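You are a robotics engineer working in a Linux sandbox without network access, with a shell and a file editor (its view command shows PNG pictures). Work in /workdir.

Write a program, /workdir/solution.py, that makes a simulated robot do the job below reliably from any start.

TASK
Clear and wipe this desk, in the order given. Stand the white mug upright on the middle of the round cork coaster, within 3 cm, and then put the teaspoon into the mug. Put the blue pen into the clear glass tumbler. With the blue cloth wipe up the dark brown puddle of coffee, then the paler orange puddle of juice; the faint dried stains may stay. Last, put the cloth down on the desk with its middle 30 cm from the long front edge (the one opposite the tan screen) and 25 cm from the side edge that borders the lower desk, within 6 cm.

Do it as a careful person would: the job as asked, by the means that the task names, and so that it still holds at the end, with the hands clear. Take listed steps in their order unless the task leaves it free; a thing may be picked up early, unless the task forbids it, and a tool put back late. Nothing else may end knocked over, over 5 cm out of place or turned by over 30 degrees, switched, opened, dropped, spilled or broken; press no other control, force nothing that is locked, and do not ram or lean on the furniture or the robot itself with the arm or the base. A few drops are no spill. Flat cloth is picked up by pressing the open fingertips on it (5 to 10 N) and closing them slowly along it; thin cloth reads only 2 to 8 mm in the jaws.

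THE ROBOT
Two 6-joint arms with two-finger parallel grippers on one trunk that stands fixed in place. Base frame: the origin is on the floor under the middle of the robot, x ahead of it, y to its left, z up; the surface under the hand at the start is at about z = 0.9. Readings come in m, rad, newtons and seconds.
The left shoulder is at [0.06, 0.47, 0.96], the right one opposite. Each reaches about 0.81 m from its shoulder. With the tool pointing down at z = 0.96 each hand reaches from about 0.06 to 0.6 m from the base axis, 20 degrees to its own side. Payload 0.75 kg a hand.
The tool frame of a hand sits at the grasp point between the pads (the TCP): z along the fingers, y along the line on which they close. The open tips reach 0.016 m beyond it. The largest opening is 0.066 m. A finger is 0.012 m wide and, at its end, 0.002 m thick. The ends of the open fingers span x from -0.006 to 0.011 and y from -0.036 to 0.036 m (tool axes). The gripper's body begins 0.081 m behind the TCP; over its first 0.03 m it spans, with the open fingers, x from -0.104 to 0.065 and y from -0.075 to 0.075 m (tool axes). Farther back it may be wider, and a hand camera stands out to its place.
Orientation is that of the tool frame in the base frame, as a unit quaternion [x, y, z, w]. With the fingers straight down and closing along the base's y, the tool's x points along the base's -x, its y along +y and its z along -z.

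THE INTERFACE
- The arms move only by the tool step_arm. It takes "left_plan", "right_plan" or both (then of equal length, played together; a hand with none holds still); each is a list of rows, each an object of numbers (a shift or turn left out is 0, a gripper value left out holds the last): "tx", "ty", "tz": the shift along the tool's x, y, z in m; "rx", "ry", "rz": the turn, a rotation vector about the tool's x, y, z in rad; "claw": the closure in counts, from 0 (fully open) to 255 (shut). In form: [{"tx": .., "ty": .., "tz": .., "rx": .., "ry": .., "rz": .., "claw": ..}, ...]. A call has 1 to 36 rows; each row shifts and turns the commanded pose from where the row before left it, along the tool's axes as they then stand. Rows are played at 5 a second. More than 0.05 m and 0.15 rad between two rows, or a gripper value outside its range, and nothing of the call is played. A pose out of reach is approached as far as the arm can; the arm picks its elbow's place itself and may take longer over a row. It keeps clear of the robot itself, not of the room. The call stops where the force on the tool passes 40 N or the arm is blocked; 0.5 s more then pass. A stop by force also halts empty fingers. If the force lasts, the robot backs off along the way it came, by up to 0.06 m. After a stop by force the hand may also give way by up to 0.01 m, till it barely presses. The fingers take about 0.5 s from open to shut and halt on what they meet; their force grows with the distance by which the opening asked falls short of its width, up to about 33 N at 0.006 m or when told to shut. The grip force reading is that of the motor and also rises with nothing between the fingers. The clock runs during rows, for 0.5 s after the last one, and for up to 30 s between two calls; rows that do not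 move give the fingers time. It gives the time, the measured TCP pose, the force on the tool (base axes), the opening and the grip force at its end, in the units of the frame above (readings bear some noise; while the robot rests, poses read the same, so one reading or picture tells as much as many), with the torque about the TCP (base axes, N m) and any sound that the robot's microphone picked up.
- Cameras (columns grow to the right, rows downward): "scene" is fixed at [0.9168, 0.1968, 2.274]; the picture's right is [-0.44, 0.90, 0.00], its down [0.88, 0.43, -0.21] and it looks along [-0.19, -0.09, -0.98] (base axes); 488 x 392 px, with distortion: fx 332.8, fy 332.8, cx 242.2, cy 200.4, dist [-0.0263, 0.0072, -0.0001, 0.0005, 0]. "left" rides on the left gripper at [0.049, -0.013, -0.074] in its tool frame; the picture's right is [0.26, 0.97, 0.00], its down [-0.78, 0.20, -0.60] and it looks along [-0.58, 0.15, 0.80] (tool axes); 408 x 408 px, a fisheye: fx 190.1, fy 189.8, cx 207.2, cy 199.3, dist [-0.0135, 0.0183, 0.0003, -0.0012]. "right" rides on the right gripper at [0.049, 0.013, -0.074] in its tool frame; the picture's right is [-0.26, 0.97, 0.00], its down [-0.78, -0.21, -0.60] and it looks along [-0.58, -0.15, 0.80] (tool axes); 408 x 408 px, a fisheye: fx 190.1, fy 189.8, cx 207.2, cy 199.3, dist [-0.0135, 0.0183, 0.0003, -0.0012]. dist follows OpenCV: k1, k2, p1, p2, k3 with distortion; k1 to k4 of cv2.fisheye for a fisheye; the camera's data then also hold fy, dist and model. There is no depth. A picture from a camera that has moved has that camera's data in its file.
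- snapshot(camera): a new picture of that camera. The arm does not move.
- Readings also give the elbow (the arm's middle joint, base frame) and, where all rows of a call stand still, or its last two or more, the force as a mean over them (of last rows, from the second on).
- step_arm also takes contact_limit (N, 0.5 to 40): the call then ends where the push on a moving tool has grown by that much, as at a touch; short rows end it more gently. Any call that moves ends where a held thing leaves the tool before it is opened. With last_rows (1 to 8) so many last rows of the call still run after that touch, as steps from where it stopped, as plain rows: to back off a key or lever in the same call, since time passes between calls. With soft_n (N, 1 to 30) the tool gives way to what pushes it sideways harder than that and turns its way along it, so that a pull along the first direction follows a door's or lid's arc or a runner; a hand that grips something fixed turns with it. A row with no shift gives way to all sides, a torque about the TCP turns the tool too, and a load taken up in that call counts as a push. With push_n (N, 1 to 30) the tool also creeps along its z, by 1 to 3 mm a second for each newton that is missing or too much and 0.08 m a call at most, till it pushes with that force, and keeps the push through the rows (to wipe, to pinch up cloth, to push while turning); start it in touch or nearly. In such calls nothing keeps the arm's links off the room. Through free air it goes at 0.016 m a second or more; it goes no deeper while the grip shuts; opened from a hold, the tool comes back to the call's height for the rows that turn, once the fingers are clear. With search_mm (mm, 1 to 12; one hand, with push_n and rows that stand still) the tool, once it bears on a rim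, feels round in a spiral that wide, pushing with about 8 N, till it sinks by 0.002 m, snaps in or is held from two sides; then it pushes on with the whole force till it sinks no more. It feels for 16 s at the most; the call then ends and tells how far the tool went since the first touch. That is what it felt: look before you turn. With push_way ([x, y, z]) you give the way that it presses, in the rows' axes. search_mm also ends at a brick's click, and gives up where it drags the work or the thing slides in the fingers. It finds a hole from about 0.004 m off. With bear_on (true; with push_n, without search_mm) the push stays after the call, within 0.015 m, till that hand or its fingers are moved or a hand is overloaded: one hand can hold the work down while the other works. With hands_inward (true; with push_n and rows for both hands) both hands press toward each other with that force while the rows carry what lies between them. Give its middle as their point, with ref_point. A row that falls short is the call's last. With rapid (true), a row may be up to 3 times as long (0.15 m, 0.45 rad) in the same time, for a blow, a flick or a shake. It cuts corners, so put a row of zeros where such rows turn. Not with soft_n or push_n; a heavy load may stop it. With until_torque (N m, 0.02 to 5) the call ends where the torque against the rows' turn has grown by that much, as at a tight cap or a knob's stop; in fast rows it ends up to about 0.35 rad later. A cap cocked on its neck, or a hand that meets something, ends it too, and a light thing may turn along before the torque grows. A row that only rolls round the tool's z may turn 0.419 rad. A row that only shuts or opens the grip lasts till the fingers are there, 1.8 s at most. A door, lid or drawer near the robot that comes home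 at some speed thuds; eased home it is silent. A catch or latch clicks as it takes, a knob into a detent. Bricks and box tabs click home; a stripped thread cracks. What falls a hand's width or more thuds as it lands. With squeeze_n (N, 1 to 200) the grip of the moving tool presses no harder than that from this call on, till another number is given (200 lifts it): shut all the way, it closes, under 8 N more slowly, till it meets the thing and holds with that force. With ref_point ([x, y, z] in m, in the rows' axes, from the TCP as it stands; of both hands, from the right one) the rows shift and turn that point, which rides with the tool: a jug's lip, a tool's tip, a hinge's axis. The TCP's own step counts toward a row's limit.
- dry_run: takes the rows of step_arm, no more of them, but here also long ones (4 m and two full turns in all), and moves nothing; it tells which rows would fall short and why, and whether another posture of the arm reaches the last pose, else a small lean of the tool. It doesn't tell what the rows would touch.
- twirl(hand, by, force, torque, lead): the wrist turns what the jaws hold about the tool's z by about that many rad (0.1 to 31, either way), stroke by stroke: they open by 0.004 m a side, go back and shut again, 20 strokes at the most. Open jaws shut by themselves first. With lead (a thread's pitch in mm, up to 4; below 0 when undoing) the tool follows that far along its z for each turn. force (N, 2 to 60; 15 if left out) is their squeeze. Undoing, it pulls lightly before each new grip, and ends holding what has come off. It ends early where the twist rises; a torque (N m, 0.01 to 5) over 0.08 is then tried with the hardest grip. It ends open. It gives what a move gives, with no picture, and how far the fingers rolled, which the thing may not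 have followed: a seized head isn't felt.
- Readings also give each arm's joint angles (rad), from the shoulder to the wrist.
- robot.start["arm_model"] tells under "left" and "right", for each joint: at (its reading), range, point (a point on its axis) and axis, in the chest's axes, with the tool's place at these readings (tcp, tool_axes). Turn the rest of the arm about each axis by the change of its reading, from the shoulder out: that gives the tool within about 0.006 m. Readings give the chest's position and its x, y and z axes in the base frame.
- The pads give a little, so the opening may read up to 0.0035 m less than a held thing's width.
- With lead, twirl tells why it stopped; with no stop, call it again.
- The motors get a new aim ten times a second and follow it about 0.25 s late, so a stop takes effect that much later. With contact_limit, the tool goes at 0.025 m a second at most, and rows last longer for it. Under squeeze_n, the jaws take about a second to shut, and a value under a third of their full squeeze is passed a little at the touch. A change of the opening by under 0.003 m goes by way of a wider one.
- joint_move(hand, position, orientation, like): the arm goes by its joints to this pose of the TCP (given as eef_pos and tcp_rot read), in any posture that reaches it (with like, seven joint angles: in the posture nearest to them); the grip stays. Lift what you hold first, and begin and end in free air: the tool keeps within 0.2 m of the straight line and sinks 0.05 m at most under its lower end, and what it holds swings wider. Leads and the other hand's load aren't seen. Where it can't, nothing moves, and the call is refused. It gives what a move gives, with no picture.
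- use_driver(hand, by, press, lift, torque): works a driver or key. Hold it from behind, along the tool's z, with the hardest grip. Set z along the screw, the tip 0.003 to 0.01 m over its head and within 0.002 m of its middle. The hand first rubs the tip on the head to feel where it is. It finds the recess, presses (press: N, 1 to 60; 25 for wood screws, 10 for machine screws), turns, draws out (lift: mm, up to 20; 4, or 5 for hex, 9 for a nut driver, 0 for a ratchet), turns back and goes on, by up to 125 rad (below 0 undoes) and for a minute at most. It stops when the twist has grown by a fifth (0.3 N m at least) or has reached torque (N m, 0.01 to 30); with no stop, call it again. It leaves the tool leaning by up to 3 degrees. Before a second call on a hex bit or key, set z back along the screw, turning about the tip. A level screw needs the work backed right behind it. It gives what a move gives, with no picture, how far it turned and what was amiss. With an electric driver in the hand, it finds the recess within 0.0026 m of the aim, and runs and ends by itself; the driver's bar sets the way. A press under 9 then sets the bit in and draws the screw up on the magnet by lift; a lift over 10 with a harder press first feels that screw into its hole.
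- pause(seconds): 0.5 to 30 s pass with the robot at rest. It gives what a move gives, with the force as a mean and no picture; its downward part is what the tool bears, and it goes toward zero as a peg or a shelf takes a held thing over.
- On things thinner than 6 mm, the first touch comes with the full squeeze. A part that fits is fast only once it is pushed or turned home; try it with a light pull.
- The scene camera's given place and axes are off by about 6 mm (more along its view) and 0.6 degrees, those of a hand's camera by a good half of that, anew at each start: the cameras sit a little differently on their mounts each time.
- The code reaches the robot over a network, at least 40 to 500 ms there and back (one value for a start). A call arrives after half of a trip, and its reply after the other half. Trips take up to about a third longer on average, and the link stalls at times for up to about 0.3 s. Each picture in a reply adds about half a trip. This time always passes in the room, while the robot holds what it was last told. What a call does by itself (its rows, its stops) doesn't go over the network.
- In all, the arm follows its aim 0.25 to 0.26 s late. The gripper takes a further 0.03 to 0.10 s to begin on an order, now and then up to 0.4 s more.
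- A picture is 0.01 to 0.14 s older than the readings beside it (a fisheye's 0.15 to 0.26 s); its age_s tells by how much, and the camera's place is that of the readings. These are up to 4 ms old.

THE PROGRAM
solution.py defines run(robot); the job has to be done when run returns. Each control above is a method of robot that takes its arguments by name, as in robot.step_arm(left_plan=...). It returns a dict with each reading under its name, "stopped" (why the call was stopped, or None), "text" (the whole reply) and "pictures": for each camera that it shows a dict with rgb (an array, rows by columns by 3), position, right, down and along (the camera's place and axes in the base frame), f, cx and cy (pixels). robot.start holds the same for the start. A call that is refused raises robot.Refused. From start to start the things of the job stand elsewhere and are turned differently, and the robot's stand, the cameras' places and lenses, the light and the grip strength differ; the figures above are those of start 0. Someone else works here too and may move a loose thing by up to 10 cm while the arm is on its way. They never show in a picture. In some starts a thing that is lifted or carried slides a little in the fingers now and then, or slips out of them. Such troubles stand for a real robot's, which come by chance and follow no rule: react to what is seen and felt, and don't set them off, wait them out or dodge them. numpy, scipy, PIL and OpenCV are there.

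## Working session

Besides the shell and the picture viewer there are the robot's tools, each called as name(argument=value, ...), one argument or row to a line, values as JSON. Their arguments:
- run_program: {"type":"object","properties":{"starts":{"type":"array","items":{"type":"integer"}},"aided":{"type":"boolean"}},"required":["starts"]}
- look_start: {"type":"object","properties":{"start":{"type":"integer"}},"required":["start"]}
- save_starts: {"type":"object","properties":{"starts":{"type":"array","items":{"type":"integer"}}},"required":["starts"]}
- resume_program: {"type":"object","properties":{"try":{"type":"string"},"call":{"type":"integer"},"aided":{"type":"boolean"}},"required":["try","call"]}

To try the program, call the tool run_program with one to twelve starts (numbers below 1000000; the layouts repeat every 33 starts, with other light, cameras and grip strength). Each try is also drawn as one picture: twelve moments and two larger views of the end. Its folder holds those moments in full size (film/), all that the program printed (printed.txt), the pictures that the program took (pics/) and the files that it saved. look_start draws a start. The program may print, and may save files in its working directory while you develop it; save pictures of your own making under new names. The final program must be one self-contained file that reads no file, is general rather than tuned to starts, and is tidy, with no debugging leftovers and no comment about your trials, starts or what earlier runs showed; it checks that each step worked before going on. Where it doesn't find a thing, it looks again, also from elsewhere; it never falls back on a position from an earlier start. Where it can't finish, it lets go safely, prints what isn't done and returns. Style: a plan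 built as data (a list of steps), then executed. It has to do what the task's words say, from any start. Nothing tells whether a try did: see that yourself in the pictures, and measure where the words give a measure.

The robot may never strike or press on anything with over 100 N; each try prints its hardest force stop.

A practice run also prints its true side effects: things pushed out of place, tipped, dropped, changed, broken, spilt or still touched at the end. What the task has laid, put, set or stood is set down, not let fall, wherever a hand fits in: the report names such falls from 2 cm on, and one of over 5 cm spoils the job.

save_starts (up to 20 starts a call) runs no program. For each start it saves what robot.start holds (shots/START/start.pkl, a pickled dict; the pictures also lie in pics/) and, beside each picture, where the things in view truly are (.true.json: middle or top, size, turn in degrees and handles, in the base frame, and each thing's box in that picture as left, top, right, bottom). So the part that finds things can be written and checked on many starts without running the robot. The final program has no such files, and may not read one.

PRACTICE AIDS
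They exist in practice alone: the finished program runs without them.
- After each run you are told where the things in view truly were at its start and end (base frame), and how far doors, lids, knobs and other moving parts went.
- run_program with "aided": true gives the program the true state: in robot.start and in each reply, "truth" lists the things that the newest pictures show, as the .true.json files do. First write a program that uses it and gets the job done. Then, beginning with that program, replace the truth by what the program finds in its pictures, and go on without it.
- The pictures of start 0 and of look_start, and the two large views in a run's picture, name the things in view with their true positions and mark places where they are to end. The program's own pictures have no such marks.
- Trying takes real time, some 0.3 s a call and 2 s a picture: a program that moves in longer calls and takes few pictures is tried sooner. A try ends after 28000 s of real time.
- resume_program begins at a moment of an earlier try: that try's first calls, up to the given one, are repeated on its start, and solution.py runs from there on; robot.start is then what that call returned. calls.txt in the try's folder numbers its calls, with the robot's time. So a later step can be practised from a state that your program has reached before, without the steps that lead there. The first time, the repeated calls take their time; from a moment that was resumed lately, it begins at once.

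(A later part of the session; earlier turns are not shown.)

```bash
cd /workdir && cat src/e_find.py
```

```text
# ---------------------------------------------------------------------------------------------
# Finding the things
# ---------------------------------------------------------------------------------------------
@dataclass
class Thing:
    """`angle` points to a mug's handle, a spoon's bowl or a pen's tip, or along a cloth."""
    xy: np.ndarray
    angle: float = 0.0
    score: float = 0.0
    outline: np.ndarray = field(default_factory=lambda: np.zeros((0, 2)))
    area: float = 0.0
    base: float = DESK_Z
    filled: bool = False

    def ends(self):
        half = heading(self.angle) * STICK_LENGTH / 2
        return self.xy - half, self.xy + half


def ramp(value, zero, one):
    return np.clip((value - zero) / (one - zero), 0, 1)


def climb(score, start, steps, rounds=4):
    """Pattern search for the nearest maximum of a score."""
    here, steps = np.array(start, float), np.diag(steps).astype(float)
    best = score(here)
    for _ in range(rounds):
        for _ in range(12):
            tries = np.vstack([here + steps, here - steps])
            values = [score(t) for t in tries]
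            if max(values) <= best:
                break
            here, best = tries[int(np.argmax(values))], max(values)
        steps /= 2
    return here, best


def spread(image, kernel):
    """Weighted mean of an image under a kernel, at every cell."""
    return cv2.filter2D(image.astype(np.float32), -1, (kernel / kernel.sum()).astype(np.float32),
                        borderType=cv2.BORDER_CONSTANT)


def ring(grid, inner, outer):
    reach = int(outer / grid.cell) + 1
    radius = np.hypot(*np.mgrid[-reach:reach + 1, -reach:reach + 1]) * grid.cell
    return ramp(radius, inner - grid.cell, inner) * ramp(radius, outer + grid.cell, outer)


def cup_points(thing, radius=MUG_RADIUS, handle=False):
    rim = thing.xy + radius * circle(16)
    if handle:
        rim = thing.xy + np.array([[r, s] for r in (0.035, 0.078) for s in (-0.008, 0.008)]) @ \
            np.array([heading(thing.angle), leftward(heading(thing.angle))])
    return np.vstack([at_height(rim, thing.base + 0.015 * handle), at_height(rim, thing.base + MUG_HEIGHT)])


def on_coaster(view, mug):
    """Where a mug that the view shows stands, given that the coaster raises it."""
    rim, base = view.project(at_height(mug.xy, mug.base + MUG_HEIGHT)), DESK_Z + COASTER_HEIGHT
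    return replace(mug, xy=view.on_plane(rim, base + MUG_HEIGHT), base=base)


class Survey:
    """Looks for things in one picture, over the desk or only near a given spot. What has been
    found is blotted out, so that it is not taken for something else."""

    def __init__(self, view, desk, near=None, reach=0.2):
        self.view, self.desk = view, desk
        if near is None:
            corners = desk.place(np.array([-0.06, -0.06, 1.05, 1.05]),
                                 np.array([-0.06, 0.6, -0.06, 0.6]))
            self.grid = Grid(corners.min(0), corners.max(0), 0.0025)
        else:
            self.grid = Grid.around(near, reach, 0.002)
        self.inset = desk.inset(self.grid.xy)
        self.tone, self.seen = view.top(self.grid)
        self.taken, self.wet = np.zeros((2, *view.seen.shape), np.uint8)
        self.cover = None
        self.on_desk = morph(desk.inset(view.on_plane()) > 0.002, cv2.MORPH_ERODE, 2)

    def cells(self, metres):
        return metres / self.grid.cell

    def outline_of(self, points):
        hull = cv2.convexHull(self.view.project(points).round().astype(np.int32))
        return cv2.fillConvexPoly(np.zeros_like(self.taken), hull, 1)

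    def blot(self, points, margin=0.006):
        self.taken |= morph(self.outline_of(points), cv2.MORPH_DILATE,
                            min(margin / self.view.grain(points.mean(0)), 12))

    def blot_thing(self, name, thing):
        if name in ("mug", "tumbler"):
            self.blot(cup_points(thing), 0.002)
            if name == "mug":
                self.blot(cup_points(thing, handle=True), 0.005)
                self.cover = thing if thing.base > DESK_Z else on_coaster(self.view, thing)
        elif name in ("pen", "spoon"):
            self.blot(at_height(thing.ends(), DESK_Z + 0.005), 0.011)
            if name == "spoon":
                bowl = thing.xy + 0.048 * heading(thing.angle)
                self.blot(at_height(bowl + 0.018 * circle(8), DESK_Z + 0.005))
        else:
            self.blot(at_height(thing.outline, DESK_Z + 0.003), 0.012 if name == "cloth" else 0.006)
            if name in PUDDLES:
                self.wet |= self.outline_of(at_height(thing.xy + 1.3 * (thing.outline - thing.xy), DESK_Z))

    def free(self, z=DESK_Z):
        """Cells of that level which show and are not blotted out."""
        taken, seen = self.view.top(self.grid, z, self.taken)
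        return seen & (taken < 0.5)

    def usable(self):
        """Pixels that show a part of the desk that is not blotted out."""
        return (self.on_desk & self.view.seen & (self.taken == 0)).astype(np.float32)

    def patches(self, mask):
        """The connected patches of a mask as things, the largest first."""
        found = []
        for contour in cv2.findContours(mask.astype(np.uint8), cv2.RETR_EXTERNAL,
                                        cv2.CHAIN_APPROX_NONE)[0]:
            m = cv2.moments(contour)
            if m["m00"] > 0:
                centre = self.grid.low + np.array([m["m10"], m["m01"]]) / m["m00"] * self.grid.cell
                angle = 0.5 * np.arctan2(2 * m["mu11"], m["mu20"] - m["mu02"])
                found.append(Thing(centre, angle, 1.0, self.grid.low + contour[:, 0] * self.grid.cell,
                                   m["m00"] * self.grid.cell ** 2))
        return sorted(found, key=lambda thing: -thing.area)

    def detail(self):
        """The picture's fine marks: its tone less the tone of the surroundings."""
        spot = at_height(self.grid.xy.mean((0, 1)), DESK_Z)
        size = 2 * int(np.clip(0.022 / self.view.grain(spot), 3, 30)) + 1
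        coded = np.clip(self.view.tone * (100, 200, 200) + 128, 0, 255).astype(np.uint8)
        wide = np.clip((cv2.medianBlur(coded, size) - 128.0) / (100, 200, 200),
                       (-0.35, -0.04, -0.04), (0.2, 0.04, 0.04))
        return (self.view.tone - wide).astype(np.float32)

    def cloth(self):
        blue = self.seen & (self.tone[..., 1] < -0.5) & (self.inset > -0.05)
        blue = morph(morph(blue, cv2.MORPH_CLOSE, self.cells(0.004)), cv2.MORPH_OPEN, self.cells(0.011))
        found = self.patches(blue)
        return found[0] if found and found[0].area > 0.0015 else None

    def coaster(self):
        return self.bare_coaster() or (self.cover and self.covered_coaster(self.cover))

    def covered_coaster(self, mug):
        """The disc that best explains the cork which shows around a mug's foot."""
        grid, level = Grid.around(mug.xy, 0.115, 0.0015), DESK_Z + COASTER_HEIGHT - 0.001
        china = self.outline_of(cup_points(mug)) | self.outline_of(cup_points(mug, handle=True))
        beside = self.view.seen & self.on_desk & (china == 0) & (self.wet == 0)
        cork = ramp(self.view.tone[..., 1], 0.04, 0.2) * ramp(self.view.tone[..., 0], -1.2, -0.9)
        votes, _ = self.view.top(grid, level, (cork - 0.3) * beside)
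        area = spread(votes, ring(grid, 0, COASTER_RADIUS - 0.001)) * np.pi * COASTER_RADIUS ** 2
        xy, best = grid.peak(area * (grid.distance(mug.xy) < 0.06))
        return Thing(xy, 0.0, best * 1e3, xy + COASTER_RADIUS * circle(32)) if best > 4e-5 else None

    def bare_coaster(self):
        cork = ramp(self.view.tone[..., 1], 0.15, 0.35) * ramp(self.view.tone[..., 0], -0.65, -0.45)
        level = DESK_Z + COASTER_HEIGHT
        cork, usable = (cork * self.usable()).astype(np.float32), self.usable()
        flat, free = (self.view.top(self.grid, level, image)[0] for image in (cork, usable))
        kernel = ring(self.grid, 0.02, 0.048)
        xy, fill = self.grid.peak(spread(flat, kernel) / (spread(free, kernel) + 0.2) * (self.inset > 0.02))
        if fill < 0.4:
            return None
        spokes = circle(48)[:, None] * np.array([-0.004, -0.002, 0.002, 0.004])[:, None]

        def border(xy):
            points = at_height(xy + COASTER_RADIUS * circle(48)[:, None] + spokes, level - 0.002)
            drop = np.maximum(self.view.at(points, cork)[0] @ (0.5, 0.5, -0.5, -0.5), 0)
            shown = self.view.at(points, usable)[0][:, 1:].min(1)
            return (drop * shown).sum() / (shown.sum() + 10)

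        starts = xy + np.vstack([[0, 0], 0.008 * circle(8), 0.016 * circle(12)])
        xy, score = climb(border, max(starts, key=border), (0.004, 0.004))
        return Thing(xy, 0.0, score, xy + COASTER_RADIUS * circle(32)) if score > 0.2 else None

    def puddles(self):
        """The coffee and the juice; either may be None."""
        wet = self.free() & (self.tone[..., 1] > 0.42) & (self.inset > 0.004)
        found = dict.fromkeys(PUDDLES)
        for patch in self.patches(morph(wet, cv2.MORPH_CLOSE, self.cells(0.006))):
            inside = wet & (self.grid.distance(patch.xy) < 0.02)
            if patch.area > 4e-4 and inside.any():
                name = "coffee" if np.median(self.tone[inside, 0]) < -0.7 else "juice"
                found[name] = found[name] or patch
        return found

    def mug(self):
        view, level = self.view, DESK_Z + MUG_HEIGHT
        light, warmth = view.tone[..., 0], view.tone[..., 1]
        china = ramp(warmth, -0.02, -0.08) * ramp(warmth, -0.5, -0.35)
        white = (china * ramp(light, -0.65, -0.4)).astype(np.float32)
        free = self.free(level) & (self.inset > -0.03)
        rim = spread(view.top(self.grid, level, white)[0] * free, ring(self.grid, 0.033, 0.038))
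        hollow = np.maximum(china, ramp(light, -0.4, -0.8) * ramp(np.abs(warmth + 0.1), 0.4, 0.3))
        inside = spread(view.top(self.grid, level, hollow)[0] * free, ring(self.grid, 0, 0.03))
        rough = rim * inside * (self.inset > 0)
        xy, fill = self.grid.peak(rough)
        if fill < 0.08:
            return None
        step = max(0.0045, 1.6 * view.grain(at_height(xy, level)))
        radii = MUG_RADIUS - MUG_WALL / 2 + np.array([-step, 0, step])
        spokes = circle(48)[:, None] * radii[:, None]

        def ridge(xy):
            tone, seen = view.at(at_height(xy + spokes, level))
            inner = np.clip(tone[:, 1, 0] - tone[:, 0, 0], -0.1, 0.2)
            outer = np.clip(tone[:, 1, 0] - tone[:, 2, 0] + tone[:, 2, 1] - tone[:, 1, 1], -0.1, 0.2)
            pale = ramp(tone[:, 1, 0], -0.6, -0.3) * ramp(np.abs(tone[:, 1, 1] + 0.15), 0.25, 0.15)
            return np.mean(seen.all(1) * pale * (inner + outer + 2 * np.minimum(inner, outer))) / 0.8

        starts = self.grid.xy[::2, ::2][(rough > 0.7 * fill)[::2, ::2]]
        xy, score = climb(ridge, max([xy, *starts], key=ridge), (0.002, 0.002), 3)
        if score < 0.1:
            return None
        return Thing(xy, self.handle(xy, white), score)

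    def handle(self, xy, white):
        """The direction in which a mug's handle stands out from its body."""
        body = self.outline_of(cup_points(Thing(xy), 0.043))
        glazed = ramp(np.abs(self.view.tone[..., 1] + 0.12), 0.14, 0.1) * ramp(self.view.tone[..., 0], 0.4, 0.25)
        beside = morph(white * glazed > 0.4, cv2.MORPH_OPEN, 1) * self.on_desk * (1 - body)
        angles = np.arange(72) * np.pi / 36
        loop = ((0.05, 0.078), (0.06, 0.077), (0.068, 0.07), (0.073, 0.058), (0.07, 0.042))
        points = np.stack([at_height(xy + r * circle(72), DESK_Z + z) for r, z in loop], 1)
        values, seen = self.view.at(points, beside)
        total = (values * seen).mean(1)
        total = total + 0.5 * (np.roll(total, 1) + np.roll(total, -1))
        return float(wrap(angles[np.argmax(total - 0.5 * np.minimum(np.roll(total, 5), np.roll(total, -5)))]))

    def tumbler(self):
        view, level = self.view, DESK_Z + GLASS_HEIGHT
        marks = ramp(-self.detail()[..., 0], 0.02, 0.12).astype(np.float32)
        usable = self.usable()

        def ring_score(z, radius):
            dark, use = (view.top(self.grid, z, image)[0] for image in (marks * usable, usable))
            means = [spread(dark, k) / (spread(use, k) + 0.12) for k in
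                     (ring(self.grid, r - 0.0008, r + 0.0008) for r in radius + np.array([-0.008, 0, 0.008]))]
            return means[1] - 0.5 * (means[0] + means[2])

        rough = ring_score(level, GLASS_RADIUS - 0.001) + 0.5 * ring_score(DESK_Z + 0.012, 0.027)
        xy, score = self.grid.peak(rough * (self.inset > 0.01))
        if score < 0.25:
            return None
        soft = blur(marks * usable, 0.7)
        rim = (GLASS_RADIUS - 0.001) * circle(64)
        xy, _ = climb(lambda xy: view.at(at_height(xy + rim, level), soft)[0].mean(), xy, (0.001, 0.001), 2)
        return Thing(xy, 0.0, score)

    def stick(self, parts, least):
        """The best match of a long thing, given as (image, weight, points along and across it)."""
        level, usable = DESK_Z + 0.005, self.usable()
        parts = [((image * usable).astype(np.float32), weight, points) for image, weight, points in parts]
        maps = [blur(self.view.top(self.grid, level, image)[0], self.cells(0.0015)) for image, _, _ in parts]

        def turned(points, angle):
            return points @ np.array([heading(angle), leftward(heading(angle))])

        def match(state):
            return sum(weight * self.view.at(at_height(state[:2] + turned(points, state[2]), level),
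                                             image)[0].mean() for image, weight, points in parts)

        marked = (blur(maps[0], self.cells(0.008)) * (self.inset > 0))[::2, ::2]
        centres = self.grid.xy[::2, ::2].reshape(-1, 2)[np.argsort(marked, axis=None)[-700:]]
        peaks = []
        for angle in np.radians(np.arange(0, 360, 5)):
            total = sum(weight * sample(flat, self.grid.index(centres[:, None] + turned(points, angle))).mean(1)
                        for flat, (_, weight, points) in zip(maps, parts))
            peaks.append((total.max(), *centres[total.argmax()], angle))
        fits = [climb(match, peak[1:], (0.003, 0.003, 0.04), 3) for peak in sorted(peaks)[-4:]]
        state, score = max(fits, key=lambda fit: fit[1])
        return Thing(state[:2], float(wrap(state[2])), score) if score > least else None

    def pen(self):
        light, warmth = self.view.tone[..., 0], self.view.tone[..., 1]
        blue, dark = ramp(warmth, -0.15, -0.6), ramp(light, -0.2, -0.8)
        return self.stick([(blue, 0.6, strip(-0.066, 0.018, 0.002)), (dark, 0.5, strip(-0.066, 0.06, 0.002)),
                           (blue, -0.15, strip(0.03, 0.06, 0.002)),
                           (np.maximum(blue, dark), -0.8, np.vstack([
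                               strip(-0.06, 0.06, 0.015), strip(-0.086, -0.078, 0.002),
                               strip(0.074, 0.082, 0.002)]))], 0.25)

    def spoon(self):
        light, warmth, _ = np.moveaxis(self.detail(), -1, 0)
        steel = ramp(np.hypot(light / 0.3, np.minimum(warmth, 0) / 0.12), 0.15, 1.0) * \
            ramp(np.abs(warmth), 0.45, 0.25)
        bowl = np.vstack([circle(12) * (0.017, 0.01), circle(6) * (0.008, 0.005)]) + (0.048, 0)
        around = np.vstack([strip(-0.07, 0.014, 0.014), strip(-0.086, -0.078, 0.002),
                            (circle(16) * (0.031, 0.023) + (0.048, 0))[np.r_[0:7, 10:16]]])
        return self.stick([(steel, 0.6, strip(-0.067, 0.026, 0.0015)), (steel, 0.4, bowl),
                           (steel, -1.0, around)], 0.3)


def strip(start, end, half_width):
    return np.array([[s, w] for s in np.arange(start, end + 1e-6, 0.004) for w in (-half_width, half_width)])


SOUGHT = ("cloth", "mug", "coaster", "puddles", "pen", "spoon", "tumbler")


def find_things(view, desk, names=SOUGHT, known=None, near=None, reach=0.2):
    """The things of these names that a picture shows, beside those that are known."""
    survey, things = Survey(view, desk, near, reach), {}
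    for name, thing in (known or {}).items():
        survey.blot_thing(name, thing)
    for name in names:
        found = getattr(survey, name)()
        for key, thing in (found if name == "puddles" else {name: found}).items():
            if thing is not None:
                things[key] = thing
                survey.blot_thing(key, thing)
    mug, coaster = things.get("mug"), things.get("coaster") or (known or {}).get("coaster")
    if mug and coaster and norm(mug.xy - coaster.xy) < COASTER_RADIUS:
        things["mug"] = on_coaster(view, mug)
    return things
```

```bash
cd /workdir && cat src/f_arm.py src/g_calib.py src/h_room.py
```

```text
# ---------------------------------------------------------------------------------------------
# Moving an arm
# ---------------------------------------------------------------------------------------------
class Setback(Exception):
    """A step did not work out; the desk has to be looked at again."""


def joint_lag(q, rising, weight):
    """How far each joint's reading stays from its command after moving up or down its scale,
    by friction and under the weight (N) in the hand."""
    own = 4.4 * np.sin(q[1] + UPPER_ARM_KINK) + 4.2 * np.sin(q[1] + q[2])
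    extra = weight * (UPPER_ARM * np.sin(q[1] + UPPER_ARM_KINK) + FOREARM * np.sin(q[1] + q[2]) +
                      HAND * np.sin(q[1] + q[2] + q[4]))
    when_rising = np.array([-0.002, 0.002 + 0.0055 * extra, -0.002 + 0.001 * weight, -0.004, -0.002, -0.003])
    when_falling = np.array([0.003, 0.006 + 0.0047 * own + 0.01 * extra, 0.012 + 0.001 * weight, 0.003, 0.005, 0.003])
    return np.where(rising, when_rising, when_falling)


class Arm:
    """One arm. Poses and joint angles given to it are true ones: it takes off the calibrated
    joint offsets and leads each joint by what friction will hold back."""

    def __init__(self, robot, side):
        self.robot, self.side = robot, side
        self.offsets = np.zeros(6)
        self.take(robot.start)
        self.command = forward(side, self.reading)
        self.mount = self.command.inverse() @ View(robot.start["pictures"][side]).pose
        self.rising = np.ones(6, bool)
        self.trim = np.zeros((2, 6))
        self.lead = np.zeros(6)
        self.weight = 0.0
        self.in_step = False
        self.aim = self.q

    def take(self, reply):
        self.reading = np.delete(np.array(reply[f"{self.side}_joint angles"], float), 2)
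        self.gap = reply[f"{self.side}_finger_gap"]
        self.force = np.array(reply.get(f"{self.side}_mean force") or reply[f"{self.side}_contact_force"])

    @property
    def q(self):
        return self.reading + self.offsets

    @property
    def pose(self):
        return forward(self.side, self.q)

    def send(self, rows, **options):
        for first in range(0, len(rows), 36):
            reply = self.robot.step_arm(**{f"{self.side}_plan": rows[first:first + 36]}, **options)
            self.take(reply)
            if reply["stopped"] or "out of reach" in reply["text"]:
                self.command, self.aim = forward(self.side, self.reading), self.q
                self.lead, self.in_step = np.zeros(6), False
                raise Setback(f"the {self.side} arm stopped: {reply['stopped'] or 'out of reach'}")

    def fall_in_step(self):
        """Give the controller an absolute pose, so that its command is known again."""
        if self.in_step:
            return
        pose = forward(self.side, self.reading)
        self.take(self.robot.joint_move(hand=self.side, position=pose.p.tolist(),
                                        orientation=Rotation.from_matrix(pose.R).as_quat().tolist(),
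                                        like=np.insert(self.reading, 2, 0.0).tolist()))
        self.command, self.lead, self.aim, self.in_step = pose, np.zeros(6), self.q, True

    def rows_to(self, target):
        """Rows that take the command to this pose."""
        step = self.command.inverse() @ target
        turn = turn_of(step.R)
        count = int(max(norm(step.p) / 0.049, norm(turn) / 0.148)) + 1
        self.command = target
        return [dict(zip(("tx", "ty", "tz", "rx", "ry", "rz"), map(float, (
            *rotation(turn * i / count).T @ step.p / count, *turn / count)))) for i in range(count)]

    def follow(self, path, speed=0.2, gap=None, free=True, rest=0):
        """Move along joint waypoints. `free` says that the tool touches nothing at the end."""
        self.fall_in_step()
        path = np.vstack([self.q if free else self.aim, path])
        poses = [forward(self.side, q) for q in path]
        effort = np.cumsum([0] + [max(norm(b.p - a.p), 0.33 * norm(turn_of(a.R.T @ b.R))) + 1e-9
                                  for a, b in zip(poses, poses[1:])])
        count = int(np.ceil(effort[-1] / (speed * 0.2)))
        pace = np.minimum(np.minimum(np.arange(count + 2), np.arange(count + 2)[::-1]) + 1, 3.0) \
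            if count > 2 else np.ones(count)
        marks = np.cumsum(pace) / pace.sum() * effort[-1]
        rows, turning_point, asked = [], path[0].copy(), np.zeros(6, bool)
        for q in np.stack([np.interp(marks, effort, column) for column in path.T], 1):
            moved = np.abs(q - turning_point) > 0.003
            self.rising = np.where(moved, q > turning_point, self.rising)
            turning_point, asked = np.where(moved, q, turning_point), asked | moved
            lag = joint_lag(q, self.rising, self.weight) + np.where(self.rising, *self.trim)
            self.lead = np.where(asked, -lag, self.lead)
            order = np.clip(q - self.offsets + self.lead, JOINT_MIN - 0.01, JOINT_MAX)
            rows += self.rows_to(forward(self.side, order))
        if gap is not None:
            rows[0]["claw"] = claw_for(gap)
        self.aim = path[-1]
        self.send(rows + [{"tx": 0.0}] * rest)
        if free:
            for row, direction in zip(self.trim, (self.rising, ~self.rising)):
                row += 0.7 * np.clip(self.q - self.aim, -0.015, 0.015) * (asked & direction)
            self.trim = np.clip(self.trim, -0.03, 0.03)

    def line(self, start, end):
        """Joint waypoints of a straight move; None where it leaves the reach."""
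        turn = turn_of(end.R @ start.R.T)
        count = int(max(norm(end.p - start.p) / 0.01, norm(turn) / 0.05)) + 1
        path = [joints_for(self.side, start.moved((end.p - start.p) * s, turn * s))
                for s in np.arange(1, count + 1) / count]
        return None if any(q is None or not within_limits(q) for q in path) else np.array(path)

    def glide(self, end, speed=0.1, gap=None, free=True, rest=0):
        """Move in a straight line."""
        path = self.line(self.pose if free else forward(self.side, self.aim), end)
        if path is None:
            raise Setback(f"the {self.side} arm cannot reach that far")
        self.follow(path, speed, gap, free, rest)

    def withdraw(self, *shifts):
        """Move by the first of these shifts that is within reach."""
        for shift in shifts:
            path = self.line(self.pose, self.pose.moved(shift))
            if path is not None:
                return self.follow(path, 0.07)

    def touch(self, pose, way=-UP, most=0.032):
        """Go to a pose and on along the way, till the tool no longer follows. Tells whether
        it has met something."""
        self.glide(pose, 0.03, free=False)
        for beyond in np.arange(0.004, most + 1e-6, 0.004):
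            before = self.pose.p
            self.glide(pose.moved(beyond * way), 0.03, free=False)
            if (self.pose.p - before) @ way < 0.0015 and (pose.p - self.pose.p) @ way + beyond > 0.003:
                return True
        return False

    def grip(self, gap, steps=1, rest=2, **options):
        """Open or shut the jaws to this gap, in so many rows."""
        claws = np.linspace(claw_for(self.gap), claw_for(gap), steps + 1)[1:]
        self.send([{"claw": int(round(c))} for c in claws] + [{"tx": 0.0}] * rest, **options)


def claw_for(gap):
    return int(np.clip(round(255 * (1 - gap / FULL_GAP)), 0, 255))


def within_limits(q, margin=0.0):
    return bool(np.all(q >= JOINT_MIN + margin * np.array([1, 1, 0.2, 1, 1, 1])) and
                np.all(q <= JOINT_MAX - margin * np.array([1, 0.2, 1, 1, 0.5, 1])))


# ---------------------------------------------------------------------------------------------
# Calibration: joint offsets, hand camera mounts and the scene camera's pose, fitted together so
# that the hand cameras and the scene camera agree on the outlines that they see on the desk
# ---------------------------------------------------------------------------------------------
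SCENE_DOUBT = [0.006, 0.006, 0.01] + [0.008] * 3
ARM_DOUBT = [0.015, 0.02, 0.02, 0.04, 0.035, 0.05] + [0.0035] * 3 + [0.005] * 3
POSE_DOUBT = np.array([0.001] * 3 + [0.003] * 3)


def slopes(function, x):
    """A function's value and its numerical Jacobian."""
    value = function(x)
    return value, np.stack([(function(x + 1e-5 * e) - value) / 1e-5 for e in np.eye(len(x))], 1)


def landmarks(desk, things):
    """Points on outlines: their place, outward normal, kind (index of `marks`) and doubt."""
    groups = []
    sides, fronts = np.arange(0.02, 1.0, 0.02), np.arange(0.02, 0.3, 0.02)
    groups.append((desk.place(sides, 0.0), -desk.inward, DESK_Z, 0, 0.007))
    groups.append((desk.place(0.0, fronts), -desk.along, DESK_Z, 0, 0.007))
    if "coaster" in things:
        groups.append((things["coaster"].xy + COASTER_RADIUS * circle(24), circle(24), DESK_Z + 0.004, 1, 0.004))
    for name in {"coffee", "juice"} & set(things):
        outline = things[name].outline
        groups.append((outline[(outline @ circle(16).T).argmax(0)], circle(16), DESK_Z, 1, 0.006))
    if "pen" in things:
        along = heading(things["pen"].angle)
        for across in (leftward(along), -leftward(along)):
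            spots = things["pen"].xy + np.linspace(-0.05, 0.045, 6)[:, None] * along + 0.005 * across
            groups.append((spots, across, DESK_Z + 0.005, 2, 0.005))
    return tuple(map(np.concatenate, zip(*[
        (at_height(xy, z), at_height(np.broadcast_to(normal, xy.shape), 0),
         np.full(len(xy), kind), np.full(len(xy), doubt)) for xy, normal, z, kind, doubt in groups])))


def marks(view):
    """Images that are high on the bare desk, on cork or puddles, and on the pen."""
    light, warmth, _ = np.moveaxis(view.tone, -1, 0)
    return np.dstack([ramp(light, -0.7, -0.1) * ramp(np.abs(warmth), 0.2, 0.05), ramp(warmth, 0.15, 0.4),
                      ramp(light, -0.2, -0.7) * ramp(warmth, 0.1, -0.1)]).astype(np.float32)


def match_outlines(view, image, points, normals, kinds, reach):
    """Where the view shows each outline point, searched along its normal, and which were found."""
    steps = np.linspace(-reach, reach, 25)
    values, seen = view.at(points[:, None] + steps[:, None] * normals[:, None], image)
    values = values[np.arange(len(kinds)), :, kinds]
    fall = -np.gradient(cv2.GaussianBlur(values, (9, 1), 1.5), axis=1)
    peak, index = fall.argmax(1)[:, None], np.arange(25)
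    weights = np.maximum(fall - 0.5 * fall.max(1, keepdims=True), 0) * (np.abs(index - peak) < 6)
    drop = np.where(index <= peak, values, 0).max(1) - np.where(index >= peak, values, 1).min(1)
    found = seen.all(1) & (drop > 0.4) & (peak[:, 0] % 24 > 0)
    return view.project(points + (weights @ steps / (weights.sum(1) + 1e-9))[:, None] * normals), found


def meet_plane(pose, rays, heights):
    rays = rays @ pose.R.T
    return pose.p + rays * ((heights - pose.p[2]) / np.minimum(rays[:, 2], -1e-3))[:, None]


class Calibration:
    def __init__(self, arms, scene_pose):
        self.arms, self.given_scene = arms, scene_pose
        self.given_mount = {side: arm.mount for side, arm in arms.items()}
        self.slot = {side: slice(6 + 12 * i, 18 + 12 * i) for i, side in enumerate(arms)}
        self.doubt = np.array(SCENE_DOUBT + ARM_DOUBT * len(arms))
        self.x = np.zeros(len(self.doubt))
        self.sightings, self.tips, self.done = [], {}, set()

    def scene_pose(self, x=None):
        x = self.x if x is None else x
        return self.given_scene.moved(x[:3], x[3:6])

    def mount(self, side, x):
        return self.given_mount[side].moved(x[self.slot[side]][6:9], x[self.slot[side]][9:])

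    def camera_pose(self, side, reading, x):
        return forward(side, reading + x[self.slot[side]][:6]) @ self.mount(side, x)

    def sight(self, side, reading, view, outlines, search):
        """Match one hand picture with the outlines, first turning it to its best fit."""
        points, normals, kinds, doubt = outlines
        view.pose = start = self.camera_pose(side, reading, self.x)
        image = marks(view)
        soft, rows = blur(image, 2.5), np.arange(len(kinds))

        def agreement(turn):
            view.pose = start.moved(0.0, turn)
            values, seen = view.at(np.stack([points - 0.012 * normals, points + 0.012 * normals]), soft)
            return ((values[0] - values[1])[rows, kinds] * seen.all(0)) @ np.array([0.6, 1, 0])[kinds] - \
                0.5 * (turn @ turn) / 0.07 ** 2

        tilts = np.radians(np.arange(-search, search + 1, 2))
        x = np.r_[np.zeros(3), max((np.array([a, b, c]) for a in tilts for b in tilts
                                    for c in tilts[1::3] if search), key=agreement, default=np.zeros(3))]
        prior = np.diag(1 / np.array([0.012] * 3 + [0.07] * 3) ** 2)
        for reach in (0.025, 0.015, 0.008, 0.007):
            view.pose = start.moved(x[:3], x[3:])
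            uv, found = match_outlines(view, image, points, normals, kinds, reach)
            rays, P, N = view.own_rays(uv[found]), points[found], normals[found]
            grain = 0.001 / (np.linalg.norm(view.project(P + 0.001 * N) - view.project(P), axis=1) + 1e-3)
            sigma = doubt[found] * np.hypot(1, grain / 0.003)
            for _ in range(3):
                miss, J = slopes(lambda x: ((meet_plane(start.moved(x[:3], x[3:]), rays, P[:, 2]) - P) * N).sum(1), x)
                weight = 1 / (sigma * (1 + (miss / (reach / 3 + grain)) ** 2)) ** 2
                x = x - np.linalg.solve(J.T * weight @ J + prior, J.T * weight @ miss + prior @ x)
        keep = np.abs(miss) < 0.003 + grain
        if keep.sum() >= 20:
            scene = self.scene_pose()
            self.sightings.append((side, reading, rays[keep], (P[keep] - scene.p) @ scene.R,
                                   P[keep, 2], N[keep], sigma[keep]))

    def sight_fingers(self, side, views, gap):
        """Find the open fingertips, which stay dark while the room behind them changes."""
        image = np.max([np.clip(view.tone[..., 0], -1.0, -0.2) for view in views], 0).astype(np.float32)
        lens, camera, self.tips[side] = views[0].lens, self.mount(side, self.x).inverse(), []
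        for part, sign in zip(finger_parts(gap), (1, -1)):
            tip = np.array([0.004, sign * (gap / 2 + 0.001), 0.008])
            uv = lens(camera.apply(tip))
            u, v = uv.round().astype(int)
            shape = np.ones((244, 244), np.float32)
            corners = (lens(camera.apply(with_edges(part))) - (u, v) + 30.5) * 4 - 0.5
            cv2.fillConvexPoly(shape, cv2.convexHull(corners.round().astype(np.int32)), 0)
            fit = cv2.matchTemplate(image[v - 52:v + 53, u - 52:u + 53],
                                    cv2.resize(shape, (61, 61), interpolation=cv2.INTER_AREA), cv2.TM_CCOEFF_NORMED)
            _, best, _, at = cv2.minMaxLoc(cv2.resize(fit, None, fx=5, fy=5, interpolation=cv2.INTER_CUBIC))
            if best > 0.85:
                self.tips[side].append((tip, uv + (np.array(at) - 112) / 5, lens))

    def solve(self):
        """Fit all sightings; gives their median miss in metres."""
        for _ in range(4):
            H, g, misses = np.diag(1 / self.doubt ** 2), self.x / self.doubt ** 2, [np.zeros(1)]
            for side, reading, rays, scene_rays, z, normals, sigma in self.sightings:
                def gaps(y):
                    camera = self.camera_pose(side, reading, y[6:]).moved(y[:3], y[3:6])
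                    apart = meet_plane(camera, rays, z) - meet_plane(self.scene_pose(y[6:]), scene_rays, z)
                    return (apart * normals).sum(1)

                miss, J = slopes(gaps, np.r_[np.zeros(6), self.x])
                slack, J = J[:, :6] * POSE_DOUBT, J[:, 6:]
                W = np.linalg.inv(np.diag(sigma ** 2 + miss ** 2) + slack @ slack.T)
                H, g = H + J.T @ W @ J, g + J.T @ W @ miss
                misses.append(np.abs(miss))
            for side, tips in self.tips.items():
                for tip, uv, lens in tips:
                    miss, J = slopes(lambda x: (lens(self.mount(side, x).inverse().apply(tip)) - uv) / 1.5, self.x)
                    H, g = H + J.T @ J, g + J.T @ miss
            self.x = self.x - np.linalg.solve(H, g)
        for side, arm in self.arms.items():
            arm.aim = arm.aim + self.x[self.slot[side]][:6] - arm.offsets
            arm.offsets, arm.mount = self.x[self.slot[side]][:6], self.mount(side, self.x)
        return float(np.median(np.concatenate(misses)))


# ---------------------------------------------------------------------------------------------
# Keeping clear of the room
# ---------------------------------------------------------------------------------------------
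BODY_POINTS = np.array([[x, y, z] for x, half_width, depths in (
    (-0.104, 0.025, (-0.09, -0.125)), (-0.065, 0.025, (-0.095, -0.13)), (-0.03, 0.072, (-0.078, -0.11)),
    (0.03, 0.072, (-0.078, -0.11)), (0.062, 0.022, (-0.068, -0.088)))
    for y in np.linspace(-half_width, half_width, 5) for z in depths])
LOOSE_HEIGHT = 0.15


def finger_points(gap):
    tip, root = np.split(FINGER_TIP, 2)
    shape = np.vstack([tip + share * (root - tip) for share in (0, 0.3, 0.65, 1)]) + (0, gap / 2, 0)
    return np.vstack([shape, shape * (1, -1, 1)])


class Room:
    """The desk's top, its two screens, and upright posts that stand for the things on it."""

    def __init__(self, desk, things, without=()):
        self.desk, posts = desk, [(9.0, 9.0, 0.0, 0.0)]
        for name, thing in things.items():
            if name in without:
                continue
            if name in ("mug", "tumbler"):
                posts.append((*thing.xy, MUG_RADIUS, MUG_HEIGHT))
                if thing.filled:
                    posts.append((*thing.xy, 0.06, LOOSE_HEIGHT))
            if name == "mug":
                posts.append((*(thing.xy + 0.06 * heading(thing.angle)), 0.018, 0.085))
            elif name in ("pen", "spoon"):
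                posts += [(*xy, 0.008, 0.012) for xy in np.linspace(*thing.ends(), 8)]
            elif name == "cloth":
                posts += [(*(xy + 0.02 * unit(thing.xy - xy)), 0.02, 0.03) for xy in thing.outline[::12]]
        self.posts = np.array(posts)

    def gaps(self, points):
        """How far points are from the screens and posts."""
        z = points[:, 2] - DESK_Z
        beside = np.linalg.norm(points[:, None, :2] - self.posts[:, :2], axis=-1) - self.posts[:, 2]
        above = z[:, None] - self.posts[:, 3]
        posts = np.where(np.minimum(beside, above) > 0, np.hypot(beside, above), np.maximum(beside, above))
        side, front = self.desk.measure(points[:, :2])
        divider = np.linalg.norm(np.maximum([np.abs(side + 0.03) - 0.035, 0.42 - front, z - 0.18], 0), axis=0)
        return np.min([posts.min(1), divider, 0.75 - front, np.maximum(0.97 - side, z - 0.3)], 0)

    def clearance(self, side, q, gap, load=None, touching=False):
        """The least distance of an arm from the room. `load` holds points in tool axes;
        with `touching`, the fingers and the load may come down to the desk's top."""
        elbow, wrist, tool = chain(side, q)
        links = np.vstack([np.linspace(elbow, wrist, 7), tool.apply([(0, 0, -0.16)])])
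        low = finger_points(gap) if load is None else np.vstack([finger_points(gap), load])
        points = np.vstack([links, tool.apply(BODY_POINTS), tool.apply(low)])
        heights = points[:, 2] - DESK_Z
        if touching:
            heights[-len(low):] = 1.0
        distances = np.minimum(self.gaps(points), heights)
        return float(min(distances[:len(links)].min() - 0.04, distances[len(links):].min()))

    def route(self, side, start, end, gap, load=None, margin=0.035):
        """Joint waypoints from one posture to another, arched as high as it takes."""
        shares = np.linspace(0, 1, 25)
        ends = [self.clearance(side, q, gap, load) for q in (start, end)]
        wanted = np.minimum(margin, np.minimum(ends[0] + 0.1 * shares, ends[1] + 0.1 * shares[::-1]) - 0.003)
        best, best_slack = None, -np.inf
        for arch in (0.0, 0.08, 0.16, 0.3, 0.45, 0.6):
            path = start + shares[:, None] * (end - start)
            path[:, 1] -= arch * np.sin(np.pi * shares).clip(0) ** 0.6
            slack = min(self.clearance(side, q, gap, load) - least for q, least in zip(path, wanted))
            if slack >= 0:
                return path
            if slack > best_slack:
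                best, best_slack = path, slack
        if best_slack < -0.5 * margin:
            raise Setback(f"no free way for the {side} arm")
        return best
```

```bash
cd /workdir && cat src/i_grips.py src/i_grips2.py
```

```text
# ---------------------------------------------------------------------------------------------
# Choosing grips
# ---------------------------------------------------------------------------------------------
MUG_GAP, STICK_GAP = 0.04, 0.04
RIM_DEPTH, MUG_LIFT = 0.026, 0.04
GRIP_FROM_END = 0.024
CUP_FLOOR = 0.008
EASY = 2.2
STICK_TILTS = tuple(np.radians([-12, 0, 12, 25, 38, 48]))
FINGER_ENDS = finger_points(0.01)
MUG_LOAD = np.vstack([at_height(MUG_RADIUS * circle(8), z) for z in (0, MUG_HEIGHT)] + [[0.078, 0, 0.04]])
STICK_LOAD = np.linspace((-STICK_LENGTH / 2, 0, 0), (STICK_LENGTH / 2, 0, 0), 6)


@dataclass
class Grip:
    """A way to take a thing: the tool's pose, the thing's pose in the tool, and the tool's
    poses on the way to where it lets go. Its weight turns it by `twist` about the fingers."""
    side: str
    grasp: Pose
    held: Pose
    gap: float
    cost: float
    delivery: tuple = ()
    twist: float = 0.0

    @property
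    def rest(self):
        """The tool's pose at which the held thing stands level where it was taken."""
        return self.grasp @ Pose(np.zeros(3), about_z(-self.twist))


def strain(room, side, poses, gap, load=None, heavy=False):
    """How awkward these tool poses are for an arm; infinite where one cannot be taken."""
    postures = []
    for pose in poses:
        q = joints_for(side, pose)
        if q is None or not within_limits(q, 0.05) or (postures and np.abs(q - postures[-1]).max() > 1.2):
            return np.inf
        postures.append(q)
    clear = min(room.clearance(side, q, gap, load, touching=True) for q in postures)
    q = np.array(postures)
    awkward = 1.5 * ramp(q[:, 2], 0.9, 0.31) ** 2 + ramp(q[:, 4], 0.6, 0.08) ** 2 + \
        0.5 * ramp(q[:, 4], 1.95, 2.17) + 0.25 * np.abs(q[:, 3]) + 0.04 * np.abs(q[:, 5]) + \
        4 * heavy * ramp(q[:, 2], 0.95, 0.5) ** 2
    return np.inf if clear < 0.008 else awkward.max() + 2 * ramp(clear, 0.03, 0.008) ** 2


def backed_off(pose, back=0.03, up=0.04):
    return pose.moved(up * UP - back * pose.R[:, 2])


def raised(side, pose, up):
    """The pose so much higher, and drawn in as far as it takes to spare a long arm more stretch."""
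    wrist = pose.p - HAND * pose.R[:, 2] - SHOULDER[side]
    most = np.sqrt(max(norm(wrist), 0.565) ** 2 - (wrist[2] + up) ** 2)
    return pose.moved(at_height(unit(wrist[:2]) * min(most - norm(wrist[:2]), 0), up))


def cheapest(grips, deliver):
    """The grip that costs least together with its delivery, or None."""
    best = None
    for grip in sorted((grip for grip in grips if np.isfinite(grip.cost)), key=lambda grip: grip.cost):
        if best and grip.cost >= best.cost:
            break
        cost, delivery = deliver(grip)
        if grip.cost + cost < (best.cost if best else np.inf):
            best = replace(grip, cost=grip.cost + cost, delivery=delivery)
    return best


def upright(thing):
    return Pose(at_height(thing.xy, thing.base), about_z(thing.angle))


def mug_grips(room, side, mug):
    """Pinches of the rim, with one finger inside, away from the handle. The more the fingers
    lean, the more the mug's weight twists it about them."""
    for spot, way, tilt, roll in product(np.radians(np.arange(60, 301, 15)), (1, -1),
                                         np.radians([0, 15, 25, 33, 41, 49, 56]), (0, np.pi)):
        R = tool_axes(spot + way * np.pi / 2, tilt, roll)
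        pinch = at_height((MUG_RADIUS - MUG_WALL / 2) * heading(spot), MUG_HEIGHT - RIM_DEPTH / 2)
        on_mug = Pose(pinch - R @ (0.004, 0, TIP - RIM_DEPTH / 2 / np.cos(tilt / 1.5)), R)
        grasp = upright(mug) @ on_mug
        twist = -way * 0.26 * tilt ** 2
        cost = 0.3 * tilt + tilt ** 3 + 0.1 * roll + 0.6 * ramp(abs(wrap(spot)), 1.9, 1.0)
        cost += strain(room, side, (backed_off(grasp), grasp), MUG_GAP, heavy=True)
        yield Grip(side, grasp, Pose(np.zeros(3), about_z(twist)) @ on_mug.inverse(), MUG_GAP, cost, twist=twist)


def stand_on(room, grip, coaster):
    """The cost and the tool's poses for standing the gripped mug on the coaster, with its handle
    out of the cloth's way."""
    options, now = [], bearing((grip.rest @ grip.held).R[:, 0])
    inward = unit(SHOULDER[grip.side][:2] - coaster.xy)
    for turn, short in product(np.radians(np.arange(-75, 76, 15)), (0, 0.006, 0.012)):
        handle = heading(now + turn)
        mug = Thing(coaster.xy - 0.005 * handle + short * inward, now + turn, base=DESK_Z + COASTER_HEIGHT)
        down = upright(mug) @ grip.held.inverse()
        poses = (raised(grip.side, down, MUG_LIFT - COASTER_HEIGHT / 2), down)
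        cost = 0.2 * abs(turn) + 4000 * short ** 2 + ramp(norm(mug.xy + 0.07 * handle - room.desk.cloth_place), 0.12, 0.04)
        options.append((cost + strain(room, grip.side, (backed_off(down), *poses), MUG_GAP,
                                      grip.held.apply(MUG_LOAD), heavy=True), poses))
    return min(options, key=lambda option: option[0])


def stick_grip(room, side, stick, reverse, from_end, tilt, roll, skew=0.0, lean=0.0):
    """A grip of a lying stick, so far from its trailing end. Jaws set askew turn it as they shut."""
    ahead, behind = stick.angle + np.pi * reverse, STICK_LENGTH / 2 - from_end
    R = about_z(ahead + skew) @ about_x(lean) @ tool_axes(0, tilt, roll)
    spot = at_height(stick.xy - behind * heading(ahead), DESK_Z + 0.005)
    grasp = Pose(spot - R @ (0.004, 0, TIP - 0.005), R)
    grasp = grasp.moved((DESK_Z - grasp.apply(FINGER_ENDS)[:, 2].min()) * UP)
    taken = Pose(spot + at_height(behind * heading(ahead + skew), 0), about_z(ahead + skew))
    gap = STICK_GAP + (FULL_GAP - STICK_GAP) * ramp(abs(skew), 0.1, 0.7)
    cost = 0.3 * abs(tilt) + 3 * skew ** 2 + 20 * lean ** 2 + ramp(from_end, 0.02, 0.008)
    return Grip(side, grasp, grasp.inverse() @ taken, gap,
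                cost + strain(room, side, (backed_off(grasp), grasp), gap))


def insert_into(room, grip, cup):
    """The cost and the tool's poses for standing the gripped stick in a cup: over it and in it."""
    options, toward = [], bearing(cup.xy - SHOULDER[grip.side][:2])
    for swing, lean, flip in product(np.radians(np.arange(-80, 81, 16)), np.radians([0, -10, 10, -19, 19]),
                                     (0, np.pi)):
        R = about_z(toward + swing) @ about_y(np.pi / 2 - lean) @ about_x(flip)
        way, middle = R[:, 0] / -R[2, 0], at_height(cup.xy, cup.base + 0.06)
        poses = tuple(Pose(middle + way * (middle[2] - z) - R[:, 0] * STICK_LENGTH / 2, R) @ grip.held.inverse()
                      for z in (cup.base + MUG_HEIGHT + 0.02, cup.base + CUP_FLOOR))
        options.append((8 * lean ** 2 + strain(room, grip.side, (*poses, backed_off(poses[1], 0.05, 0.02)),
                                               0.03), poses))
    return min(options, key=lambda option: option[0])


def plan_mug(room, mug, coaster):
    return cheapest([grip for side in SHOULDER for grip in mug_grips(room, side, mug)],
                    lambda grip: stand_on(room, grip, coaster))


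def plan_stick(room, stick, cup, either_way, spots):
    """The best grip for putting a stick into a cup, and whether it leads there at once. If not,
    it lays the stick down at one of the free spots, from which that is easy."""
    @cache
    def insertion(side, tilt, roll):
        return insert_into(room, stick_grip(room, side, stick, 0, GRIP_FROM_END, tilt, roll), cup)

    def complete(lying, side, reverse, tilt, roll, skew=0.0):
        grip = stick_grip(room, side, lying, reverse, GRIP_FROM_END, tilt, roll, skew)
        cost, delivery = insertion(side, tilt, roll) if np.isfinite(grip.cost) else (0, ())
        return replace(grip, cost=grip.cost + cost, delivery=delivery)

    def cost_of(grip):
        return grip.cost

    ways = (0, 1) if either_way else (0,)
    direct = min((complete(stick, *choice) for choice in product(
        SHOULDER, ways, STICK_TILTS, (0, np.pi), np.radians([0, -15, 15, -30, 30]))), key=cost_of)
    if direct.cost < EASY:
        return direct, True
    holds = sorted(product(SHOULDER, STICK_TILTS, (0, np.pi)), key=lambda hold: insertion(*hold)[0])
    holds = [hold for side in SHOULDER for hold in [h for h in holds if h[0] == side][:3]
             if np.isfinite(insertion(*hold)[0])]
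    layings = sorted(((min((complete(lying, side, 0, tilt, roll).cost for side, tilt, roll in holds),
                           default=np.inf) + 2 * norm(lying.xy - stick.xy), i) for i, lying in enumerate(spots)))

    def lay_down(grip):
        best = (np.inf, ())
        for onward, i in layings:
            if onward >= min(best[0], direct.cost - 0.5):
                break
            for turn in ways:
                down = Pose(at_height(spots[i].xy, DESK_Z + 0.005),
                            about_z(spots[i].angle + np.pi * turn)) @ grip.held.inverse()
                poses = (backed_off(down, 0.01, 0.03), down)
                best = min(best, (onward + 0.5 * strain(room, grip.side, poses, 0.03, grip.held.apply(STICK_LOAD)),
                                  poses), key=lambda option: option[0])
        return best

    rng, grips = np.random.default_rng(0), []
    for count in range(40000):
        side, roll = rng.choice(list(SHOULDER)), rng.choice((0, np.pi))
        from_end, tilt, skew, lean = rng.uniform((0.01, -1, -1, -1), (0.13 if either_way else 0.085, 1, 1, 1))
        daring = min(count / 4000, 1)
        grip = stick_grip(room, side, stick, 0, from_end, 0.93 * tilt, roll, 0.78 * daring * skew,
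                          0.3 * daring * lean)
        if np.isfinite(grip.cost):
            grips.append(replace(grip, cost=grip.cost + ramp(from_end, 0.12, 0.132)))
        if len(grips) >= 60:
            break
    relay = cheapest(sorted(grips, key=cost_of)[:12], lay_down)
    if relay and relay.cost < direct.cost + 1:
        return relay, False
    return (direct if np.isfinite(direct.cost) else None), True


def free_spots(desk, things, name):
    """Places where a stick may be laid down, well on the desk and away from the other things."""
    keep_off = [(thing.outline, 0.03) for thing in things.values() if len(thing.outline)]
    keep_off += [(things[cup].xy[None], 0.1) for cup in ("mug", "tumbler") if cup in things]
    keep_off += [(np.linspace(*things[other].ends(), 8), 0.05) for other in ("pen", "spoon")
                 if other in things and other != name]
    spots = [Thing(desk.place(side, front), angle) for side, front, angle in product(
        np.arange(0.15, 0.9, 0.04), np.arange(0.04, 0.36, 0.04), np.radians(np.arange(0, 360, 20)))]
    return [spot for spot in spots if desk.inset(np.array(spot.ends())).min() > 0.025 and
            all(to_segment(points, *spot.ends()).min() > apart for points, apart in keep_off)]


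# ---------------------------------------------------------------------------------------------
# Planning the work with the cloth
# ---------------------------------------------------------------------------------------------
CLOTH_THICKNESS = 0.012
CLOTH_LIFT = 0.07
CLOTH_RELEASE_GAP = 0.055
CLOTH_LOAD = np.array([[x, y, z] for x in (-0.09, 0, 0.09) for y in (-0.04, 0.04) for z in (-0.03, 0.02)])
SCRUB = np.array([[-0.065, 0], [0.025, 0], [0.025, 0.014], [-0.04, 0.014], [-0.04, -0.014], [0.025, -0.014],
                  [0.025, 0], [-0.05, 0]])


def lying(xy, angle):
    return Pose(at_height(xy, DESK_Z + CLOTH_THICKNESS), about_z(angle))


def crowding(things, xy, angle):
    """How near a cloth lying there comes to the other things and to the puddles still there."""
    spine = xy - 0.07 * heading(angle), xy + 0.07 * heading(angle)
    radii = {"mug": MUG_RADIUS, "tumbler": GLASS_RADIUS, "coaster": COASTER_RADIUS, "coffee": 0.04, "juice": 0.04}
    gaps = [to_segment(things[name].xy, *spine) - radius for name, radius in radii.items() if name in things]
    if "mug" in things:
        gaps.append(to_segment(things["mug"].xy + 0.06 * heading(things["mug"].angle), *spine) - 0.015)
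    return 5 * float((ramp(np.array(gaps + [1.0]), 0.075, 0.0) ** 2).sum())


def leaning_away(things, cloth, lean):
    """The cloth's pose, tipped so that the hand on it leans away from the mug."""
    toward = unit(things["mug"].xy - cloth.p[:2]) if "mug" in things else np.zeros(2)
    return cloth.moved(0.0, at_height(-lean * leftward(toward), 0))


def cloth_grips(room, side, cloth):
    """Pinches across the cloth's middle."""
    for flip, skew, tilt in product((0, np.pi), np.radians([0, -15, 15]), np.radians([0, -12, 12, -24, 24])):
        R = tool_axes(0, tilt)
        on_cloth = Pose(-TIP * R[:, 2], R)
        grasp = lying(cloth.xy, cloth.angle + flip + skew) @ on_cloth
        cost = 4 * abs(tilt) + 3 * abs(skew)
        yield Grip(side, grasp, on_cloth.inverse(), FULL_GAP,
                   cost + strain(room, side, (grasp.moved(CLOTH_LIFT * UP), grasp), FULL_GAP))


def easiest(room, grip, options, gap):
    """Of options (cost, the tool's poses), the one that costs least with its strain and roll."""
    best, roll = (np.inf, ()), joints_for(grip.side, grip.grasp)[5]
    for cost, poses in sorted(options, key=lambda option: option[0]):
        if cost >= best[0]:
            break
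        cost += strain(room, grip.side, poses[:3], gap)
        if np.isfinite(cost):
            cost += 0.2 * abs(joints_for(grip.side, poses[0])[5] - roll)
            best = min(best, (cost, poses), key=lambda option: option[0])
    return best


def scrub_over(room, grip, things, name):
    """The cost and the tool's poses for sweeping the cloth broadside over a puddle, from beside it."""
    others, options = {key: thing for key, thing in things.items() if key != name}, []
    for way, flip, lean in product(np.radians(np.arange(0, 360, 20)), (1, -1), np.radians([0, 15])):
        spots = things[name].xy + SCRUB @ np.array([heading(way), leftward(heading(way))])
        angle = way + flip * np.pi / 2
        down = leaning_away(things, lying(spots[0], angle), lean) @ grip.held.inverse()
        if room.desk.inset(spots).min() > 0.02:
            options.append((max(crowding(others, xy, angle) for xy in spots) + 2 * lean,
                            (down.moved(CLOTH_LIFT * UP), *(down.moved(at_height(xy - spots[0], 0)) for xy in spots))))
    return easiest(room, grip, options, 0.02)


def lay_at(room, grip, things, goal):
    """The cost and the tool's poses for laying the cloth down at the goal, clear of the rest."""
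    options = []
    for shift, angle in product(np.vstack([[0, 0], 0.014 * circle(8), 0.028 * circle(8)]),
                                np.radians(np.arange(0, 360, 20))):
        cost = crowding(things, goal + shift, angle) + 600 * norm(shift) ** 2
        for lean in np.radians([0, 15, 28]):
            down = leaning_away(things, lying(goal + shift, angle), lean) @ grip.held.inverse()
            options.append((cost + 1.5 * lean, (down.moved(-CLOTH_LIFT * down.R[:, 2]), down)))
    return easiest(room, grip, options, CLOTH_RELEASE_GAP)


def plan_cloth(room, things, goal):
    def deliver(grip):
        costs = [scrub_over(room, grip, things, name)[0] for name in ("coffee", "juice") if name in things]
        cost, poses = lay_at(room, grip, things, goal)
        return 0.2 * (cost + sum(costs)), poses

    return cheapest([grip for side in SHOULDER for grip in cloth_grips(room, side, things["cloth"])], deliver)
```

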